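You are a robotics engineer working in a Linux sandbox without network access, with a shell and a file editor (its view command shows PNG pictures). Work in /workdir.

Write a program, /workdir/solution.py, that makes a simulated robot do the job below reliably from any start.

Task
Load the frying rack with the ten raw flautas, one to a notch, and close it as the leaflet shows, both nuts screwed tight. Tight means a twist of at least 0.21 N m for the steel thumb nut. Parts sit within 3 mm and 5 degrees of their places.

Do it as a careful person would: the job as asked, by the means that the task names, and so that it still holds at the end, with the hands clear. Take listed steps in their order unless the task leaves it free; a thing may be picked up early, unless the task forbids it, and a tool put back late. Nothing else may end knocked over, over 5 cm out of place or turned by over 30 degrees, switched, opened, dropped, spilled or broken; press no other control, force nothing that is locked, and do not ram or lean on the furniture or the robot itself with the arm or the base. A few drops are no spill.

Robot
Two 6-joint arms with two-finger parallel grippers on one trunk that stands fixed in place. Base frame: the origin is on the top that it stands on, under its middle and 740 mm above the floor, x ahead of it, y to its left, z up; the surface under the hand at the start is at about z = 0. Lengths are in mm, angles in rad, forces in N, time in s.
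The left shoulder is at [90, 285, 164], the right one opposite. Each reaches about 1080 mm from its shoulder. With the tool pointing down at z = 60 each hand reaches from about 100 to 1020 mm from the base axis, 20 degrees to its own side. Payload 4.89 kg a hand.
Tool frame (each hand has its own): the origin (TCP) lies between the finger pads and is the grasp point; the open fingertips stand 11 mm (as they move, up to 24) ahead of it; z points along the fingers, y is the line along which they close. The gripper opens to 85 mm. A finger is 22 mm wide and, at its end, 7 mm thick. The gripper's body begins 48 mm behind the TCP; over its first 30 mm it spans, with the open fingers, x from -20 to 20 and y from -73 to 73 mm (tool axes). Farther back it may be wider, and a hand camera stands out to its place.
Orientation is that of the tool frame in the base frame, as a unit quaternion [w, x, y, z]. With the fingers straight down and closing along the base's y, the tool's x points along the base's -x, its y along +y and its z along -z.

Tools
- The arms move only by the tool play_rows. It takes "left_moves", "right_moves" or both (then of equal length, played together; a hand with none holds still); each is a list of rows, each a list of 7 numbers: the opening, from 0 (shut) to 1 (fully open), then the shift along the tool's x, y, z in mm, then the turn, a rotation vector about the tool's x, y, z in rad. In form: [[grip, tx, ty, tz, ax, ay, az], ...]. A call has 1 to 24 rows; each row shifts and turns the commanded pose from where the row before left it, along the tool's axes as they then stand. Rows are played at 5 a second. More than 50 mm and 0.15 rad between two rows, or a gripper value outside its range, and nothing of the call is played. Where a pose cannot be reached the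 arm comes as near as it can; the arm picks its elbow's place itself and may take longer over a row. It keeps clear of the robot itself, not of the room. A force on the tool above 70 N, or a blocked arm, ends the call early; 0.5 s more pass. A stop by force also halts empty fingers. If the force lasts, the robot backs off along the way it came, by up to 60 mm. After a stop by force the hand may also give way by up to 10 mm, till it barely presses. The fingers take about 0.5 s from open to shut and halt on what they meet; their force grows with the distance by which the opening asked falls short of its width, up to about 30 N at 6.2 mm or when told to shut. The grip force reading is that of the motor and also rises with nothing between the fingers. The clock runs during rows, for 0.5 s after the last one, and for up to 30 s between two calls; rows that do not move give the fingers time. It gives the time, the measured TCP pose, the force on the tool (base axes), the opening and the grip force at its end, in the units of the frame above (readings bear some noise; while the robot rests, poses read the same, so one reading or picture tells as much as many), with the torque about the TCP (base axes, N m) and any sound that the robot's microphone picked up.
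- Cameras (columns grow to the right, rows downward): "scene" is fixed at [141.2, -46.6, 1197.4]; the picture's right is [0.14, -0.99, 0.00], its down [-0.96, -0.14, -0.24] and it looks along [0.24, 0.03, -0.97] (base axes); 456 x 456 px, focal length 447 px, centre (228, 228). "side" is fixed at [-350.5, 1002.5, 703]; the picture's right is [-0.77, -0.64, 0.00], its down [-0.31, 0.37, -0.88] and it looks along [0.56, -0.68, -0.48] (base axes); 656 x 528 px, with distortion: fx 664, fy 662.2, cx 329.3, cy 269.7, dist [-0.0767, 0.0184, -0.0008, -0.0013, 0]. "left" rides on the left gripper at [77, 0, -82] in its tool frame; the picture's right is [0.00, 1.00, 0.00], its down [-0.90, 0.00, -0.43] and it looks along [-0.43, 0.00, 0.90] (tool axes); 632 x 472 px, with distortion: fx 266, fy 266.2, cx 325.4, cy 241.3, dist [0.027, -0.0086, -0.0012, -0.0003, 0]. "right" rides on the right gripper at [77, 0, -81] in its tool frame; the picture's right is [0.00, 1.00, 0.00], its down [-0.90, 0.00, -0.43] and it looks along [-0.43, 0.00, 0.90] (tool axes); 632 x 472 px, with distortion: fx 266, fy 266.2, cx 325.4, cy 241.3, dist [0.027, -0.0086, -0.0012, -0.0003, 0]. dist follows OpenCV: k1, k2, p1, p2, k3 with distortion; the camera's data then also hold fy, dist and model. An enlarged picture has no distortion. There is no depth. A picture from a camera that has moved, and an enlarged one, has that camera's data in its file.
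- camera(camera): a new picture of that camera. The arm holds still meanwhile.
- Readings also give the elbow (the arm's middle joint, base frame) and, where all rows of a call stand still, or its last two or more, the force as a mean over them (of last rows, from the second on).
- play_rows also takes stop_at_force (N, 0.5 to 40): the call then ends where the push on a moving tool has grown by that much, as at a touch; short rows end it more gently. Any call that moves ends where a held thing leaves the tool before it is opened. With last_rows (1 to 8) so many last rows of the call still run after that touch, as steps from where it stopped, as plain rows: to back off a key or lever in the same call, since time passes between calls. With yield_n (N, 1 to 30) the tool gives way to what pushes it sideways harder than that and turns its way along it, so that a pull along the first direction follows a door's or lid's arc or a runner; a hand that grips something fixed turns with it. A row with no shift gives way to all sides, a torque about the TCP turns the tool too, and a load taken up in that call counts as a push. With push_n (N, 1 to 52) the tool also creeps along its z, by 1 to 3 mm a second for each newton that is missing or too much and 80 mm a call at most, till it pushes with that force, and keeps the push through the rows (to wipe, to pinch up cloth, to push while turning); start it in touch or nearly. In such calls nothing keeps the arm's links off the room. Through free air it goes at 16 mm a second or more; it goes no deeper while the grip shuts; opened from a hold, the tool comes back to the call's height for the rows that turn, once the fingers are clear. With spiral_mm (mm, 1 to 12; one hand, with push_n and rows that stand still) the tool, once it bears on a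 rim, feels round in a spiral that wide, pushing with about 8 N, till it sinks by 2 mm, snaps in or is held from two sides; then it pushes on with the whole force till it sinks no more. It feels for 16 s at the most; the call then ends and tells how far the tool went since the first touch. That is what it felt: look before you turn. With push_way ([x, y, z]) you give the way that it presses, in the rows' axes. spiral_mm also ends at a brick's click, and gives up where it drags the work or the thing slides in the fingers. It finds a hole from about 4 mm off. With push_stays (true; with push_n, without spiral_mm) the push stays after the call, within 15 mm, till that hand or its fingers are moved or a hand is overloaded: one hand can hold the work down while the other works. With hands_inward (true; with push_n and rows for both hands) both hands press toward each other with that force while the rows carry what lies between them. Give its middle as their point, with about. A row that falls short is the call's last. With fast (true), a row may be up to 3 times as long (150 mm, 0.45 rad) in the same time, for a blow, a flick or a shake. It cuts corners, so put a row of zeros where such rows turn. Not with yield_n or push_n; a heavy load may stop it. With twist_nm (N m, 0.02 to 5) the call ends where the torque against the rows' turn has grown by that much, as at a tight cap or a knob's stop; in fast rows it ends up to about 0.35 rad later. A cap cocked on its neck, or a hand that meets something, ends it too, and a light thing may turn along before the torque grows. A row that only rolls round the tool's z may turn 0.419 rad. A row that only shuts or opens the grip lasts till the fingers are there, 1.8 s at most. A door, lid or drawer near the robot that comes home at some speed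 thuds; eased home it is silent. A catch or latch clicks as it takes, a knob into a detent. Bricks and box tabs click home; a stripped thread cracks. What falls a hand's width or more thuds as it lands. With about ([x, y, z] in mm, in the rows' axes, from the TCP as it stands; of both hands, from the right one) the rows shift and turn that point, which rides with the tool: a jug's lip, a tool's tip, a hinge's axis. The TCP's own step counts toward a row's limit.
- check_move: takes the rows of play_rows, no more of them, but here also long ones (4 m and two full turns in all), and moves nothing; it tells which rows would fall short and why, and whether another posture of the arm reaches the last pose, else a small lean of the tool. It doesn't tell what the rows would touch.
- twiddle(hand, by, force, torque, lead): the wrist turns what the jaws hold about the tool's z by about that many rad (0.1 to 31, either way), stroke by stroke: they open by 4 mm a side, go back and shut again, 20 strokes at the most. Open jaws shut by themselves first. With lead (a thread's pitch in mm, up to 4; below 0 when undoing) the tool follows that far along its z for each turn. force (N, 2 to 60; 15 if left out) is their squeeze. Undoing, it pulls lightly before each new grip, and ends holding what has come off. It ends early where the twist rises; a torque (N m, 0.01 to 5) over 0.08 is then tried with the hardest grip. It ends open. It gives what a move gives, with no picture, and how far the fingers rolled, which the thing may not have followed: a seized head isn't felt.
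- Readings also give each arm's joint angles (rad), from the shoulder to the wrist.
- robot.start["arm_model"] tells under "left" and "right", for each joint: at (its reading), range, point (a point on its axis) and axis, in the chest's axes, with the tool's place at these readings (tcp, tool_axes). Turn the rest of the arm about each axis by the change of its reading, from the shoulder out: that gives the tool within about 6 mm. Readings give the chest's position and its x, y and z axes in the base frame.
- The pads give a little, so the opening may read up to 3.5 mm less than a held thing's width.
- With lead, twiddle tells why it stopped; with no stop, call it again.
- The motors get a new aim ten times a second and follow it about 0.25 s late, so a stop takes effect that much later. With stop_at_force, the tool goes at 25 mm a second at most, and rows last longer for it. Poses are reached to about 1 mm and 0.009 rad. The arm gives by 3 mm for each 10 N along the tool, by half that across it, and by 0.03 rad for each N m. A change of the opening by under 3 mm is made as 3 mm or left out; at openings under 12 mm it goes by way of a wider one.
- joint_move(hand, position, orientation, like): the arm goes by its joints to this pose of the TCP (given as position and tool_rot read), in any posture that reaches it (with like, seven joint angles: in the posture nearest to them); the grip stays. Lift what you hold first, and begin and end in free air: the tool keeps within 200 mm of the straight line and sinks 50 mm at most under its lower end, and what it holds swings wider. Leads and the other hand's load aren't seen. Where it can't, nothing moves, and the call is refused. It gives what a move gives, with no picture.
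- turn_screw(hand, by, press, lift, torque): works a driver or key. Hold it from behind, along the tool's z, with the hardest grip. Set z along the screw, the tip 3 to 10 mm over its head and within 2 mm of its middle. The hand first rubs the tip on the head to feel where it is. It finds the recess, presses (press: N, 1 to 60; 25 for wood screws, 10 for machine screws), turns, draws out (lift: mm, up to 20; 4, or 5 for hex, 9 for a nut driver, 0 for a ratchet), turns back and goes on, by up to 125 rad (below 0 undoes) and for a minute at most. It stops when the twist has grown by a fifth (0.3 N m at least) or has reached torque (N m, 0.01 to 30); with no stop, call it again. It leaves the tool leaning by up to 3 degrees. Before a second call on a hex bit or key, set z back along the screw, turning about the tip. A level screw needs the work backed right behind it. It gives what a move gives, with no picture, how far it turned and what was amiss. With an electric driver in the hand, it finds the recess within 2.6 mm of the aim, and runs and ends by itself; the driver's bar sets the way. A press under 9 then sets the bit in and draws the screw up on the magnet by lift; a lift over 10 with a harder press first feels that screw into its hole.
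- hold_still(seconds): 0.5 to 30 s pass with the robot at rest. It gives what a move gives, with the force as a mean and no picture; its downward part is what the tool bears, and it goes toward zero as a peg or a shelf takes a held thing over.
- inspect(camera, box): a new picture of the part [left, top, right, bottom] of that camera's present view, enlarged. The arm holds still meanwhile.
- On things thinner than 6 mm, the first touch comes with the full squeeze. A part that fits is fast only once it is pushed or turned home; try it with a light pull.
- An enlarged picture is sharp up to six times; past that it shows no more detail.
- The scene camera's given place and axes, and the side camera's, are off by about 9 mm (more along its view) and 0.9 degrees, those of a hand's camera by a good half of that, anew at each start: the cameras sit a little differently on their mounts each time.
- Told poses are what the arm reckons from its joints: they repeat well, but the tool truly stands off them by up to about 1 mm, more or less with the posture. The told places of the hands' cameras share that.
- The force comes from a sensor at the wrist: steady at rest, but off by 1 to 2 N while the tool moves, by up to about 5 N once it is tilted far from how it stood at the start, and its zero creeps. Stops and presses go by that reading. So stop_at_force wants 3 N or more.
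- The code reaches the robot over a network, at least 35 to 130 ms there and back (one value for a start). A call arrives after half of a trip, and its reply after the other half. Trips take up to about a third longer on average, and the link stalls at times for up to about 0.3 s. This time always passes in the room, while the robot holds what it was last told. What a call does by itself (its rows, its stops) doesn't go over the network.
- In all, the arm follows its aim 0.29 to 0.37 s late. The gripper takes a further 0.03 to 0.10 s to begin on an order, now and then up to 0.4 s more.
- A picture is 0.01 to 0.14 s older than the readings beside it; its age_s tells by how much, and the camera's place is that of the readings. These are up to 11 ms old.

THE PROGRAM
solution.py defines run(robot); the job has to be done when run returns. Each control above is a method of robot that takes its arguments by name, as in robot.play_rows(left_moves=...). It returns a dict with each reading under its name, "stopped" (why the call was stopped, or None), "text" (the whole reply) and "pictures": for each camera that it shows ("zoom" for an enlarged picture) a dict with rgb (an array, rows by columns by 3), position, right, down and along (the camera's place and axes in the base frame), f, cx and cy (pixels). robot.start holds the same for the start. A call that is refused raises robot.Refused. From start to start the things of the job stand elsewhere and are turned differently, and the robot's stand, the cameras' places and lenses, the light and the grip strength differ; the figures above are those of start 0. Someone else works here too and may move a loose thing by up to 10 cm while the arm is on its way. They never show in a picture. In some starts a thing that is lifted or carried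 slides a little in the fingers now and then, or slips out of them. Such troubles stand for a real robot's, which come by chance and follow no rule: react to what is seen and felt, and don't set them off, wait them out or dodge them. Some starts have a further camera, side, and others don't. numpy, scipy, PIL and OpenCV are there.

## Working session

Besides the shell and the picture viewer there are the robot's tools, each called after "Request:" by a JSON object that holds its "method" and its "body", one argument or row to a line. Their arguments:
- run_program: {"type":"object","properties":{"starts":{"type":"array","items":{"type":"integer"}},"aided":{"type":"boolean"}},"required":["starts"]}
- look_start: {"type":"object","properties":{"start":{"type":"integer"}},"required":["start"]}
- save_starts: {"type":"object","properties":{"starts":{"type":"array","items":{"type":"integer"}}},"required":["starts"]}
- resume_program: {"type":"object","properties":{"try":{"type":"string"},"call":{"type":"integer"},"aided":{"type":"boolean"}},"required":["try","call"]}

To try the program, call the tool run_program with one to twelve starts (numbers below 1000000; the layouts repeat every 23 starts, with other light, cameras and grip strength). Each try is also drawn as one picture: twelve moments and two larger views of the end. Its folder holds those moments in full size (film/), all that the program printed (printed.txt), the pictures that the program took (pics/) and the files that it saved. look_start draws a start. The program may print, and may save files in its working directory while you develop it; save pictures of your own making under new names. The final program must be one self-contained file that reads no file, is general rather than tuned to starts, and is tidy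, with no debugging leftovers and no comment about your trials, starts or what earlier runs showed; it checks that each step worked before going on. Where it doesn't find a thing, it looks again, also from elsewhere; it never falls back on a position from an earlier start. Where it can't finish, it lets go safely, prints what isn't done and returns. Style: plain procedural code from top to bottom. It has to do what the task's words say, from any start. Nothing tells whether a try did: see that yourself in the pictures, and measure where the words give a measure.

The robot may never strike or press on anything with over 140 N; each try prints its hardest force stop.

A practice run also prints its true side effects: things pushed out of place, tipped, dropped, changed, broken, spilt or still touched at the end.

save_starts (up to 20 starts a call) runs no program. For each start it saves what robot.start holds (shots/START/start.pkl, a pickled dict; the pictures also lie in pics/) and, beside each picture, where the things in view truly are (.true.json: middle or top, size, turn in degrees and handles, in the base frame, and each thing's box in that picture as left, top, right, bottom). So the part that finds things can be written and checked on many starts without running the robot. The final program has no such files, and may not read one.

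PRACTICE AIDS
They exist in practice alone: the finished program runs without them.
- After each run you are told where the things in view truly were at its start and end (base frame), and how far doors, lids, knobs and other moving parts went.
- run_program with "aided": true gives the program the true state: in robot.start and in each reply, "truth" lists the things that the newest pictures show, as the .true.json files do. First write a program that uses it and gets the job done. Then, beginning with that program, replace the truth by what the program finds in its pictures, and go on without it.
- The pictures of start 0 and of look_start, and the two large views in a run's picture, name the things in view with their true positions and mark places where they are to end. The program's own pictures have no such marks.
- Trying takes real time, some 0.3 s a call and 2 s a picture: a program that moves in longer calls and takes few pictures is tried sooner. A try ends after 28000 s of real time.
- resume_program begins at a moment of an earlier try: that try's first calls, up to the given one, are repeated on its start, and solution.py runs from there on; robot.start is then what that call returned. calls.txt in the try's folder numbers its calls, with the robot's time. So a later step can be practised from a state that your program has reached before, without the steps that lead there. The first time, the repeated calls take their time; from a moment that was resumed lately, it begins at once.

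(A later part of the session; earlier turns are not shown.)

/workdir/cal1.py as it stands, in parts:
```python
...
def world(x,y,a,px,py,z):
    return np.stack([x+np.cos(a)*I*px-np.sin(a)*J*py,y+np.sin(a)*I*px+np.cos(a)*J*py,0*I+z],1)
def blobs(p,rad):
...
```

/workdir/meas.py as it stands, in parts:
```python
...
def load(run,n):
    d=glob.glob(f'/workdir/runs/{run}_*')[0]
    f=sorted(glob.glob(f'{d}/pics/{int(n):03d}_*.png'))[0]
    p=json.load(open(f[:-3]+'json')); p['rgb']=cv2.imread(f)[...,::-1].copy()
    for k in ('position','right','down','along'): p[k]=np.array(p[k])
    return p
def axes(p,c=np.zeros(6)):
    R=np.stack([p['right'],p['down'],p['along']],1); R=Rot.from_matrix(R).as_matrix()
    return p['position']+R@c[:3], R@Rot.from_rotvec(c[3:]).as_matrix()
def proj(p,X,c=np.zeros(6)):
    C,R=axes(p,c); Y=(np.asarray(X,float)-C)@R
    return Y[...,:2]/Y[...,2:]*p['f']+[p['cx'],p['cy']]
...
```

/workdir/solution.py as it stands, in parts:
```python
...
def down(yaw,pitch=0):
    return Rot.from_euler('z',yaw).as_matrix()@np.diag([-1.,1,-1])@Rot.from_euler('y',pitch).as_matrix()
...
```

```bash
cd /workdir; cat runs/007_start0/printed.txt | cut -c1-520 | head -30
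```

```text
move left [430. 480. 330.] -> [430.1, 479.5, 330.2] None 1.8 [0.0, 0.2, -0.8] 85.3 [-0.527, -0.342, 0.0, 1.892, 1.553, 1.569, -0.525]
move right [ 400. -300.  200.] -> [399.9, -300.1, 200.2] None 4.1 [-0.3, 0.1, 0.0] 34.0 [-0.042, -0.33, 0.0, 2.222, 1.894, 1.571, -0.044]
{'stopped': None, 'text': "right hand would fall short: row 8, 9, 10, 11, 12, 13, 14, 15, 16, 17, 18, 19, 20, 21, 22, 23 (row 8: the arm would meet the robot's body; short by 6.0 mm and 0.0 rad; no clear posture reaches the last pose from here)", 'right hand would fall short': "row 8, 9, 10, 11, 12, 13, 14, 15, 16, 17, 18, 19, 20, 21, 22, 23 (row 8: the arm would meet the robot's body; short by 6.0 mm and 0.0 rad; no clear posture reaches the last pose from here)", 'pictures': {}}
tilt 0 yaw -2.4 right hand would fall short: row 8, 9, 10, 11, 12, 13, 14, 15, 16, 17, 18, 19, 20, 21, 22, 23 (row 8: the arm would meet the robot's body; short by 6.0 mm and 0.0 rad; no clear posture reaches the last pose from here)
tilt 0 yaw -1.57 right hand would fall short: row 8, 9, 10, 11, 12, 13, 14, 15, 16, 17, 18, 19, 20, 21, 22, 23 (row 8: the arm would meet the robot's body; short by 6.0 mm and 0.0 rad; no clear posture reaches the last pose from here)
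tilt 0 yaw -0.8 right hand would fall short: row 8, 9, 10, 11, 12, 13, 14, 15, 16, 17, 18, 19, 20, 21, 22, 23 (row 8: the arm would meet the robot's body; short by 6.0 mm and 0.0 rad; no clear posture reaches the last pose from here)
tilt 0 yaw 0 right hand would fall short: row 8, 9, 10, 11, 12, 13, 14, 15, 16, 17, 18, 19, 20, 21, 22, 23 (row 8: the arm would meet the robot's body; short by 6.0 mm and 0.0 rad; no clear posture reaches the last pose from here)
tilt 0 yaw 0.8 right hand would fall short: row 8, 9, 10, 11, 12, 13, 14, 15, 16, 17, 18, 19, 20, 21, 22, 23 (row 8: the arm would meet the robot's body; short by 6.0 mm and 0.0 rad; no clear posture reaches the last pose from here)
tilt 0 yaw 1.57 right hand would fall short: row 8, 9, 10, 11, 12, 13, 14, 15, 16, 17, 18, 19, 20, 21, 22, 23 (row 8: the arm would meet the robot's body; short by 6.0 mm and 0.0 rad; no clear posture reaches the last pose from here)
tilt 0.25 yaw -2.4 right hand would fall short: row 16, 17, 18, 19, 20, 21, 22, 23 (row 16: the arm would meet the robot's body; short by 13.0 mm and 0.0 rad; no clear posture reaches the last pose from here)
tilt 0.25 yaw -1.57 right hand would fall short: row 16, 17, 18, 19, 20, 21, 22, 23 (row 16: the arm would meet the robot's body; short by 13.0 mm and 0.0 rad; no clear posture reaches the last pose from here)
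tilt 0.25 yaw -0.8 right hand would fall short: row 14, 15, 16, 17, 18, 19, 20, 21, 22, 23 (row 14: the arm would meet the robot's body; short by 4.0 mm and 0.0 rad; no clear posture reaches the last pose from here)
tilt 0.25 yaw 0 right hand would fall short: row 13, 14, 15, 16, 17, 18, 19, 20, 21, 22, 23 (row 13: the arm would meet the robot's body; short by 10.0 mm and 0.0 rad; no clear posture reaches the last pose from here)
tilt 0.25 yaw 0.8 right hand would fall short: row 16, 17, 18, 19, 20, 21, 22, 23 (row 16: the arm would meet the robot's body; short by 13.0 mm and 0.0 rad; no clear posture reaches the last pose from here)
tilt 0.25 yaw 1.57 right hand would fall short: row 15, 16, 17, 18, 19, 20, 21, 22, 23 (row 15: the arm would meet the robot's body; short by 4.0 mm and 0.0 rad; no clear posture reaches the last pose from here)
tilt 0.5 yaw -2.4 right hand would fall short: row 19, 20, 21, 22, 23 (row 19: the arm would meet the robot's body; short by 5.0 mm and 0.0 rad; no clear posture reaches the last pose from here)
tilt 0.5 yaw -1.57 right hand would fall short: row 19, 20, 21, 22, 23 (row 19: the arm would meet the robot's body; short by 10.0 mm and 0.0 rad; no clear posture reaches the last pose from here)
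tilt 0.5 yaw -0.8 right hand would fall short: row 18, 19, 20, 21, 22, 23 (row 18: the arm would meet the robot's body; short by 10.0 mm and 0.0 rad; no clear posture reaches the last pose from here)
tilt 0.5 yaw 0 right hand would fall short: row 17, 18, 19, 20, 21, 22, 23 (row 17: the arm would meet the robot's body; short by 10.0 mm and 0.0 rad; no clear posture reaches the last pose from here)
tilt 0.5 yaw 0.8 right hand would fall short: row 19, 20, 21, 22, 23 (row 19: the arm would meet the robot's body; short by 8.0 mm and 0.0 rad; no clear posture reaches the last pose from here)
tilt 0.5 yaw 1.57 right hand would fall short: row 19, 20, 21, 22, 23 (row 19: the arm would meet the robot's body; short by 11.0 mm and 0.0 rad; no clear posture reaches the last pose from here)
tilt 0.75 yaw -2.4 right hand would fall short: row 19, 20, 21, 22, 23 (row 19: the arm would meet the robot's body; short by 7.0 mm and 0.0 rad; no clear posture reaches the last pose from here)
tilt 0.75 yaw -1.57 right hand would fall short: row 19, 20, 21, 22, 23 (row 19: the arm would meet the robot's body; short by 10.0 mm and 0.0 rad; no clear posture reaches the last pose from here)
tilt 0.75 yaw -0.8 right hand would fall short: row 19, 20, 21, 22, 23 (row 19: the arm would meet the robot's body; short by 11.0 mm and 0.0 rad; no clear posture reaches the last pose from here)
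tilt 0.75 yaw 0 right hand would fall short: row 20, 21, 22, 23 (row 20: the arm would meet the robot's body; short by 10.0 mm and 0.0 rad; no clear posture reaches the last pose from here)
tilt 0.75 yaw 0.8 right hand would fall short: row 19, 20, 21, 22, 23 (row 19: the arm would meet the robot's body; short by 9.0 mm and 0.0 rad; no clear posture reaches the last pose from here)
tilt 0.75 yaw 1.57 right hand would fall short: row 19, 20, 21, 22, 23 (row 19: the arm would meet the robot's body; short by 10.0 mm and 0.0 rad; no clear posture reaches the last pose from here)
0 0 [-0.92  0.81 -0.36] [ 0.      0.     -0.0032] [0.45, -0.054, 0.0, 2.086, 2.032, 1.571, 0.738]
0 1 [-0.29  0.42  0.51] [-0.0038 -0.0001 -0.0067] [0.449, -0.054, 0.0, 2.082, 2.03, 1.569, 0.737]
0 0 [-0.55 -0.26 -0.44] [-0.0017  0.0023 -0.0009] [0.401, -0.112, 0.0, 2.002, 1.89, 1.567, 0.681]
```

```bash
cd /workdir; python3 - <<'E'
from meas import *
import pickle
np.set_printoptions(precision=1,suppress=True,linewidth=150)
c=np.load('v/c_left.npy')[:6]
def plane(p,uv,y):
    C,R=axes(p,c); d=R@np.array([(uv[0]-p['cx'])/p['f'],(uv[1]-p['cy'])/p['f'],1]); X=C+d*(y-C[1])/d[1]
    return np.array([400-X[0],300-X[2]])
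p=load('005',64)
for n,uv in dict(cam1=(177,263),cam2=(227,285),cam3=(200,326),cam4=(156,302),stalk=(278,345),body=(279,305),body2=(424,310),flange=(279,400),conn=(436,440),palm=(330,290)).items(): print(n,plane(p,uv,-100))
for k,off,pts,y in [(75,(0,472),[(294,518),(327,518),(274,540),(274,625),(235,648),(123,772),(185,825),(199,880),(310,737)],-100+12),(79,(632,472),[(888,520),(908,520),(985,520),(868,540),(868,625),(830,648),(747,795),(818,835),(945,735)],-100+12),(86,(1264,472),[(1429,559),(1450,559),(1702,559),(1411,578),(1411,665),(1354,705),(1373,860),(1575,735)],-100+12)]:
    p=load('005',k); print(k,[plane(p,(u-off[0],v-off[1]),y) for u,v in pts])
for k in (75,77,79,82,84,86):
    p=load('005',k); g=p['rgb'].astype(float).mean(2)
    g=cv2.GaussianBlur(g,(0,0),1); m=(g[20:200,100:520]<np.median(g[20:200,100:520],axis=1)[:,None]-25)
    v=np.nonzero(m.sum(1)>15)[0][0]+20; print(k,v,plane(p,(316,v),-100+11))
# pixel convention
from cal1 import blobs,world
E
```

```text
cam1 [ 90.2 -80.7]
cam2 [ 64.6 -92.5]
cam3 [  78.8 -113.3]
cam4 [ 101.3 -100.6]
stalk [  38.9 -123.7]
body [  38.1 -103.2]
body2 [ -36.3 -107. ]
flange [  38.8 -151.9]
conn [ -41.3 -173.7]
palm [ 11.8 -95.9]
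75 [array([ 5.1, 21.8]), array([-5.8, 21.6]), array([11.8, 14.6]), array([ 12.2, -13.6]), array([ 25.2, -21. ]), array([ 62.7, -61.4]), array([ 42.6, -79.2]), array([ 38.2, -97.4]), array([  1. , -50.8])]
79 [array([17.6, 21.3]), array([11. , 21.2]), array([-14.4,  20.8]), array([24.3, 14.8]), array([ 24.8, -13.4]), array([ 37.4, -20.8]), array([ 65.5, -68.9]), array([ 42.3, -82.5]), array([ -0. , -50.2])]
86 [array([47.9,  8.9]), array([40.9,  8.7]), array([-42.3,   7.4]), array([53.9,  2.7]), array([ 54.3, -26.2]), array([ 73.3, -39.1]), array([ 67.7, -90.3]), array([  0.6, -50.2])]
75 20 [-2.3 30.7]
77 20 [-2.4 30.7]
79 20 [-2.4 30.7]
82 20 [-2.4 30.7]
84 20 [-2.4 30.7]
86 20 [-2.4 30.7]
right 78 (np.float64(-5.0), np.float64(2.0)) 85 0.07
right 77 (np.float64(-6.0), np.float64(2.0)) 85 0.08
right 64 (np.float64(-3.0), np.float64(2.0)) 85 0.05
right 78 (np.float64(-1.0), np.float64(6.0)) 85 0.07
right 77 (np.float64(3.0), np.float64(6.0)) 85 0.08
right 76 (np.float64(-5.0), np.float64(2.0)) 85 0.07
right 77 (np.float64(-5.0), np.float64(-2.0)) 85 0.07
right 79 (np.float64(-1.0), np.float64(-7.0)) 85 0.07
right 75 (np.float64(4.0), np.float64(-7.0)) 85 0.08
right 75 (np.float64(7.0), np.float64(-4.0)) 85 0.09
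right 61 (np.float64(-1.0), np.float64(-5.0)) 85 0.11
right 80 (np.float64(-7.0), np.float64(-3.0)) 85 0.14
right 79 (np.float64(-4.0), np.float64(-2.0)) 85 0.08
left 72 (np.float64(1.0), np.float64(-3.0)) 85 0.08
left 75 (np.float64(1.0), np.float64(-3.0)) 85 0.07
left 71 (np.float64(-1.0), np.float64(-3.0)) 85 0.08
left 70 (np.float64(-1.0), np.float64(-2.0)) 85 0.09
left 72 (np.float64(-2.0), np.float64(-1.0)) 85 0.08
left 66 (np.float64(1.0), np.float64(-4.0)) 85 0.06
left 71 (np.float64(2.0), np.float64(-2.0)) 85 0.07
left 73 (np.float64(2.0), np.float64(0.0)) 85 0.07
right [-1.739  2.346 -1.983] [-0.784 -0.178  0.383] [322.584 -19.525] 121.68291367087137 [11.497 13.991  9.188] 0.11965558228971751
    [ 0.074  0.081 -0.   ] yaw -0.022 scale 0.0001
    [ 0.012 -0.031 -0.   ] yaw -0.025 scale 0.0003
    [-0.137  0.09  -0.   ] yaw 0.019 scale -0.0
    [ 0.061  0.111 -0.   ] yaw 0.005 scale -0.0
    [-0.061  0.013 -0.   ] yaw 0.022 scale -0.0
    [ 0.18  -0.092 -0.   ] yaw -0.012 scale -0.0001
    [-0.08  -0.039 -0.   ] yaw 0.019 scale 0.0
    [ 0.084 -0.104 -0.   ] yaw 0.034 scale -0.0005
    [ 0.114 -0.158 -0.   ] yaw -0.014 scale -0.0008
    [-0.273  0.105 -0.   ] yaw -0.041 scale -0.0
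    [ 0.008  0.034 -0.   ] yaw 0.017 scale -0.001
    [-0.12 -0.01 -0.  ] yaw -0.001 scale 0.0016
    [ 0.064 -0.012 -0.   ] yaw 0.003 scale 0.0004
left [ 0.816 -1.436  3.626] [ 0.096 -0.087  1.096] [321.021 -20.037] 120.40143323269707 [11.501 13.996  8.234] 0.11450766780436604
    [ 0.053 -0.161 -0.   ] yaw -0.016 scale 0.0004
    [-0.006 -0.029 -0.   ] yaw -0.007 scale -0.0001
    [-0.249  0.036 -0.   ] yaw -0.014 scale -0.0008
    [ 0.121 -0.023 -0.   ] yaw 0.015 scale -0.0004
    [ 0.035  0.008 -0.   ] yaw -0.026 scale 0.0008
    [ 0.03   0.033 -0.   ] yaw 0.043 scale -0.0003
    [ 0.101  0.162 -0.   ] yaw 0.0 scale 0.0005
    [-0.088 -0.028 -0.   ] yaw -0.002 scale -0.0001
```

```bash
cd /workdir; python3 - <<'E' 2>&1 | tail -30
from meas import *
import pickle,io,contextlib
with contextlib.redirect_stdout(io.StringIO()):
    from cal1 import blobs,world,cKDTree
np.set_printoptions(precision=4,suppress=True,linewidth=150)
x=np.load('v/c_right.npy'); X=world(*x[6:12])
for n in (3,4,5,8,9,10):
    p=load('004',n); B=blobs(p,2.3*p['f']/330); P=proj(p,X,x[:6]); d,k=cKDTree(B).query(P); ok=d<3
    print(n,p['f'],ok.sum(),(B[k]-P)[ok].mean(0),p['position'],p['along'])
log=pickle.load(open('runs/005_start0/cal.pkl','rb'))
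s=pickle.load(open('shots/0/start.pkl','rb'))
for h,r,p in log:
    m=s['arm_model'][h]; R=np.eye(3); t=np.zeros(3)
    for q,a,ax,pt in zip(r[h+'_joint angles'],m['at'],m['axis'],m['point']):
        Q=Rot.from_rotvec(np.array(ax)*(q-a)).as_matrix(); t=t+R@(pt-Q@pt); R=R@Q
    tcp=R@m['tcp']+t+[0,0,164]; R=R@np.array(m['tool_axes']).T
    q=r[h+'_tool_rot']; Rq=Rot.from_quat([q[1],q[2],q[3],q[0]]).as_matrix()
    C,Rc=axes(p)
    print(h,(tcp-r[h+'_position']).round(1),Rot.from_matrix(Rq.T@R).as_rotvec(),(R.T@(C-r[h+'_position'])).round(2),Rot.from_matrix(R.T@Rc).as_rotvec())
E
```

```text
3 621.9 85 [-0.2649 -0.4043] [321.9 -18.8 330.5] [ 0.1787  0.109  -0.9778]
4 1138.6 45 [-0.3279 -0.2821] [321.9 -18.9 330.5] [ 0.1788  0.109  -0.9778]
5 1134.1 50 [-0.2093 -0.3529] [321.9 -19.  330.5] [ 0.1789  0.1091 -0.9778]
8 548.4 79 [-0.0047 -0.2535] [ 123.5 -144.2  217.5] [ 0.758   0.4761 -0.4459]
9 942.1 39 [0.6484 0.5421] [ 123.4 -144.2  217.6] [ 0.7578  0.476  -0.4461]
10 941.8 43 [0.2994 0.2415] [ 123.4 -144.2  217.6] [ 0.7578  0.476  -0.4462]
right [-0.1 -0.4 -0.4] [0.0001 0.0016 0.0004] [ 75.88  -0.09 -82.35] [-0.3493 -0.3497  1.5423]
right [ 0.  -0.1  0.2] [-0.0001  0.0011  0.002 ] [ 76.06  -0.21 -82.51] [-0.3477 -0.35    1.5409]
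right [-0.1 -0.2 -0. ] [ 0.0004  0.0008 -0.0002] [ 75.72  -0.11 -81.7 ] [-0.348  -0.3509  1.5426]
right [ 0.3 -0.1  0.2] [-0.0014  0.0003  0.0008] [ 76.22   1.12 -82.37] [-0.3486 -0.3508  1.5417]
right [0.1 0.  0.3] [-0.0001 -0.001   0.0003] [ 76.93   1.21 -82.14] [-0.3495 -0.35    1.5422]
right [ 0.  -0.2  0. ] [ 0.0006 -0.0004 -0.0006] [ 75.59  -0.21 -82.42] [-0.3489 -0.3487  1.5422]
right [-0.2  0.1  0.2] [-0.0002  0.0011 -0.0015] [ 76.23  -0.62 -82.25] [-0.3477 -0.3482  1.5431]
right [ 0.9 -0.4 -0.5] [ 0.0015  0.0012 -0.    ] [ 77.2   -1.57 -81.98] [-0.3489 -0.3486  1.5418]
right [-0.4  0.  -0.6] [-0.0002  0.0004 -0.0021] [ 77.68  -0.62 -81.95] [-0.3475 -0.3485  1.5429]
right [-0.4  0.1  0.2] [ 0.0003 -0.002   0.0013] [ 77.91  -0.37 -82.06] [-0.3498 -0.3468  1.5425]
right [-0.1 -0.4 -0.1] [ 0.0003 -0.0016  0.0003] [ 76.78  -1.07 -81.98] [-0.3477 -0.3477  1.5419]
right [ 0.5 -0.4 -0.8] [-0.001   0.0013  0.0011] [ 76.31  -0.62 -82.58] [-0.3482 -0.3507  1.5423]
right [-0.   0.1 -0.1] [-0.0003  0.0012 -0.0001] [ 75.97  -0.72 -82.47] [-0.3493 -0.3491  1.5424]
left [ 0.2 -0.   0.3] [ 0.0005 -0.0002  0.0008] [ 76.98  -0.38 -81.75] [-0.3464 -0.3491  1.5423]
left [ 0.5 -0.   0.1] [-0.0012 -0.0014  0.0009] [ 77.11  -0.51 -81.49] [-0.3467 -0.3482  1.5418]
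left [0.  0.5 0.3] [ 0.      0.0002 -0.0015] [ 77.12  -0.29 -81.24] [-0.3485 -0.3509  1.5439]
left [ 0.1  0.1 -0.5] [0.0003 0.0005 0.0002] [ 76.82  -0.27 -81.36] [-0.3508 -0.3498  1.542 ]
left [0.4 0.3 0.3] [-0.0005  0.0009 -0.0003] [ 76.71   0.3  -81.69] [-0.3498 -0.3499  1.5437]
left [-0.3  0.3 -0.4] [ 0.0013  0.0017 -0.0005] [ 77.    -0.25 -81.41] [-0.3496 -0.3512  1.5412]
left [ 0.6 -0.1  0.1] [-0.0012 -0.0008  0.0004] [ 76.9   -0.12 -81.63] [-0.3472 -0.3483  1.5429]
left [ 0.2 -0.1 -0.3] [-0.0002 -0.0003  0.    ] [ 77.56   0.27 -81.42] [-0.3474 -0.3486  1.5427]
```

```bash
mkdir -p /workdir/src; cd /workdir; cat > src/a_geo.py <<'E'
"""Loads the frying rack with ten flautas and closes it in the leaflet's order.

Lengths are in mm and angles in rad. A frame is a 4 x 4 matrix, in the base frame unless its name says otherwise.
"""
import itertools

import cv2
import numpy as np
from scipy import ndimage
from scipy.optimize import least_squares
from scipy.spatial import cKDTree
from scipy.spatial.transform import Rotation

S = {}  # all that is known about the robot and the things on the table


class GiveUp(Exception):
    """The job can't go on; the message tells why."""


# ---------------------------------------------------------------- frames

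def shift(x=0.0, y=0.0, z=0.0):
    T = np.eye(4)
    T[:3, 3] = x, y, z
    return T


def turn(x=0.0, y=0.0, z=0.0):
    T = np.eye(4)
    T[:3, :3] = Rotation.from_rotvec([x, y, z]).as_matrix()
    return T


def inverse(T):
    return np.linalg.inv(T)


def apply(T, points):
    return np.asarray(points, float) @ T[:3, :3].T + T[:3, 3]


def rotvec(T):
    return Rotation.from_matrix(T[:3, :3]).as_rotvec()


def heading(T):
    return np.arctan2(T[1, 0], T[0, 0])


def wrap(angle, period=2 * np.pi):
    return (angle + period / 2) % period - period / 2


def norm(v):
    return np.linalg.norm(v, axis=-1)


def unit(v):
    return v / np.maximum(norm(v), 1e-9)[..., None]


def flat(x, y, z, yaw=0.0):
    return shift(x, y, z) @ turn(z=yaw)


DOWN = turn(y=np.pi)


def pointing(position, yaw, pitch=0.0):
    """A tool frame with the fingers down. At yaw 0 the camera is on the robot's side; pitch raises the camera."""
    return flat(*position, yaw) @ DOWN @ turn(y=pitch)


def lean_and_yaw(T):
    """Splits a tool's orientation into a yaw and the lean (a rotation vector) that follows it."""
    axis = np.cross([0, 0, -1.0], T[:3, 2])
    lean = unit(axis) * np.arctan2(norm(axis), -T[2, 2])
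    return lean, heading(turn(*-lean) @ T @ DOWN)


E
cat > /tmp/t_motion.py <<'E'
# ---------------------------------------------------------------- the arms
UPPER_ARM, FOREARM, WRIST_SIDE, WRIST_OUT, WRIST_TO_TCP = 425.0, 392.2, 133.5, 100.0, 242.0
SIDE = {"right": 1.0, "left": -1.0}
CAMERA = shift(77, 0, -82) @ turn(y=-0.444) @ turn(z=np.pi / 2)

def posture(hand, T):
    s = SIDE[hand]
    mirror = np.array([1, s, 1])
    base = S["base"][hand]
    along, across = T[:3, 2] * mirror, T[:3, 1] * mirror * s
    wrist = (T[:3, 3] - base) * mirror - WRIST_TO_TCP * along
    radius = norm(wrist[:2])
    if radius < WRIST_SIDE + 25:
        return None
    swing = np.arctan2(wrist[1], wrist[0]) - np.arcsin(WRIST_SIDE / radius)
    out, side = np.array([np.cos(swing), np.sin(swing), 0]), np.array([-np.sin(swing), np.cos(swing), 0])
    axis = unit(np.cross(along, side))
    zero = unit(side - along * (side @ along))
    roll = np.arctan2(np.cross(zero, across) @ along, zero @ across)
    return swing, roll

def note(reply):
    if "left_position" in reply:
        S["reading"] = reply
    return reply

def tool(hand):
    w, x, y, z = S["reading"][hand + "_tool_rot"]
    return shift(*S["reading"][hand + "_position"]) @ turn(*Rotation.from_quat([x, y, z, w]).as_rotvec())

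def path(hand, start, end):
    base = S["base"][hand]
    (lean0, yaw0), (lean1, yaw1) = lean_and_yaw(start), lean_and_yaw(end)
    (swing0, roll0), (swing1, roll1) = posture(hand, start), posture(hand, end)
    about = SIDE[hand] * (swing1 - swing0 - roll1 + roll0)
    yaw1 = yaw0 + about + wrap(yaw1 - yaw0 - about)
    a, b = start[:3, 3] - base, end[:3, 3] - base
    first = np.array([norm(a[:2]), np.arctan2(a[1], a[0]), a[2], yaw0, *lean0])
    last = np.array([norm(b[:2]), np.arctan2(b[1], b[0]), b[2], yaw1, *lean1])
    d = last - first
    far = norm(np.array([d[0], d[1] * max(first[0], last[0]), d[2]]))
    n = int(np.ceil(max(far / 45, (abs(d[3]) + norm(d[4:])) / 0.145, 1)))
    frames = []
    for k in range(1, n + 1):
        r, angle, z, yaw, *lean = first + d * k / n
        frames.append(shift(*base + [r * np.cos(angle), r * np.sin(angle), z]) @ turn(*lean) @ turn(z=yaw) @ DOWN)
    return frames

def goto(hand, T, g=1.0):
    last = tool(hand); rows = []
    for F in path(hand, last, T):
        D = inverse(last) @ F; last = F
        rows.append([g, *map(float, D[:3, 3]), *map(float, rotvec(D))])
    rows += [[g, 0, 0, 0, 0, 0, 0]] * 2
    for i in range(0, len(rows), 24):
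        r = note(S["robot"].play_rows(**{hand + "_moves": rows[i:i + 24]}))
    e = inverse(T) @ tool(hand)
    print(hand, T[:3, 3].round(), e[:3, 3].round(1), rotvec(e).round(3), r["stopped"], r[hand + "_joint angles"], np.round(posture(hand, T), 3))

LOG = []
def shoot(hand, centre, width, tag):
    C = tool(hand) @ CAMERA
    x, y, z = apply(inverse(C), centre)
    half = np.array([1, 472 / 632]) * min(max(width / 2 * 266 / z, 53), 316)
    mid = np.clip(np.array([325.4 + 266 * x / z, 241.3 + 266 * y / z]), half, [632, 472] - half)
    p = S["robot"].inspect(camera=hand, box=[int(round(v)) for v in (*(mid - half), *(mid + half))])["pictures"]["zoom"]
    LOG.append(dict(tag=tag, hand=hand, tool=tool(hand), joints=S["reading"][hand + "_joint angles"], **p))

def above(hand, x, y, z, yaw=0.0, pitch=0.15):
    T = pointing([0, 0, 0], yaw, pitch)
    goto(hand, shift(*np.array([x, y, z]) - (T @ CAMERA)[:3, 3]) @ T)

def run(robot):
    import pickle
    S.update(robot=robot, reading=robot.start)
    S["base"] = {h: np.array(robot.start["arm_model"][h]["point"][0]) + robot.start["chest position"] for h in SIDE}
    goto("left", pointing([430, 480, 330], 0))
    above("right", 300, -80, 480)
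    shoot("right", [330, 20, 0], 640, "A0"); shoot("right", [200, -100, 0], 520, "A1"); shoot("right", [240, -300, 0], 520, "A2")
    above("right", 380, -330, 450)
    shoot("right", [400, -330, 0], 560, "T0")
    above("right", 270, -480, 450)
    shoot("right", [220, -480, 0], 520, "B0")
    above("left", 360, 330, 450)
    shoot("left", [360, 330, 0], 560, "F0")
    pickle.dump(LOG, open("log.pkl", "wb"))
E
cat src/a_geo.py /tmp/t_motion.py > solution.py
```

```text
(no output)
```

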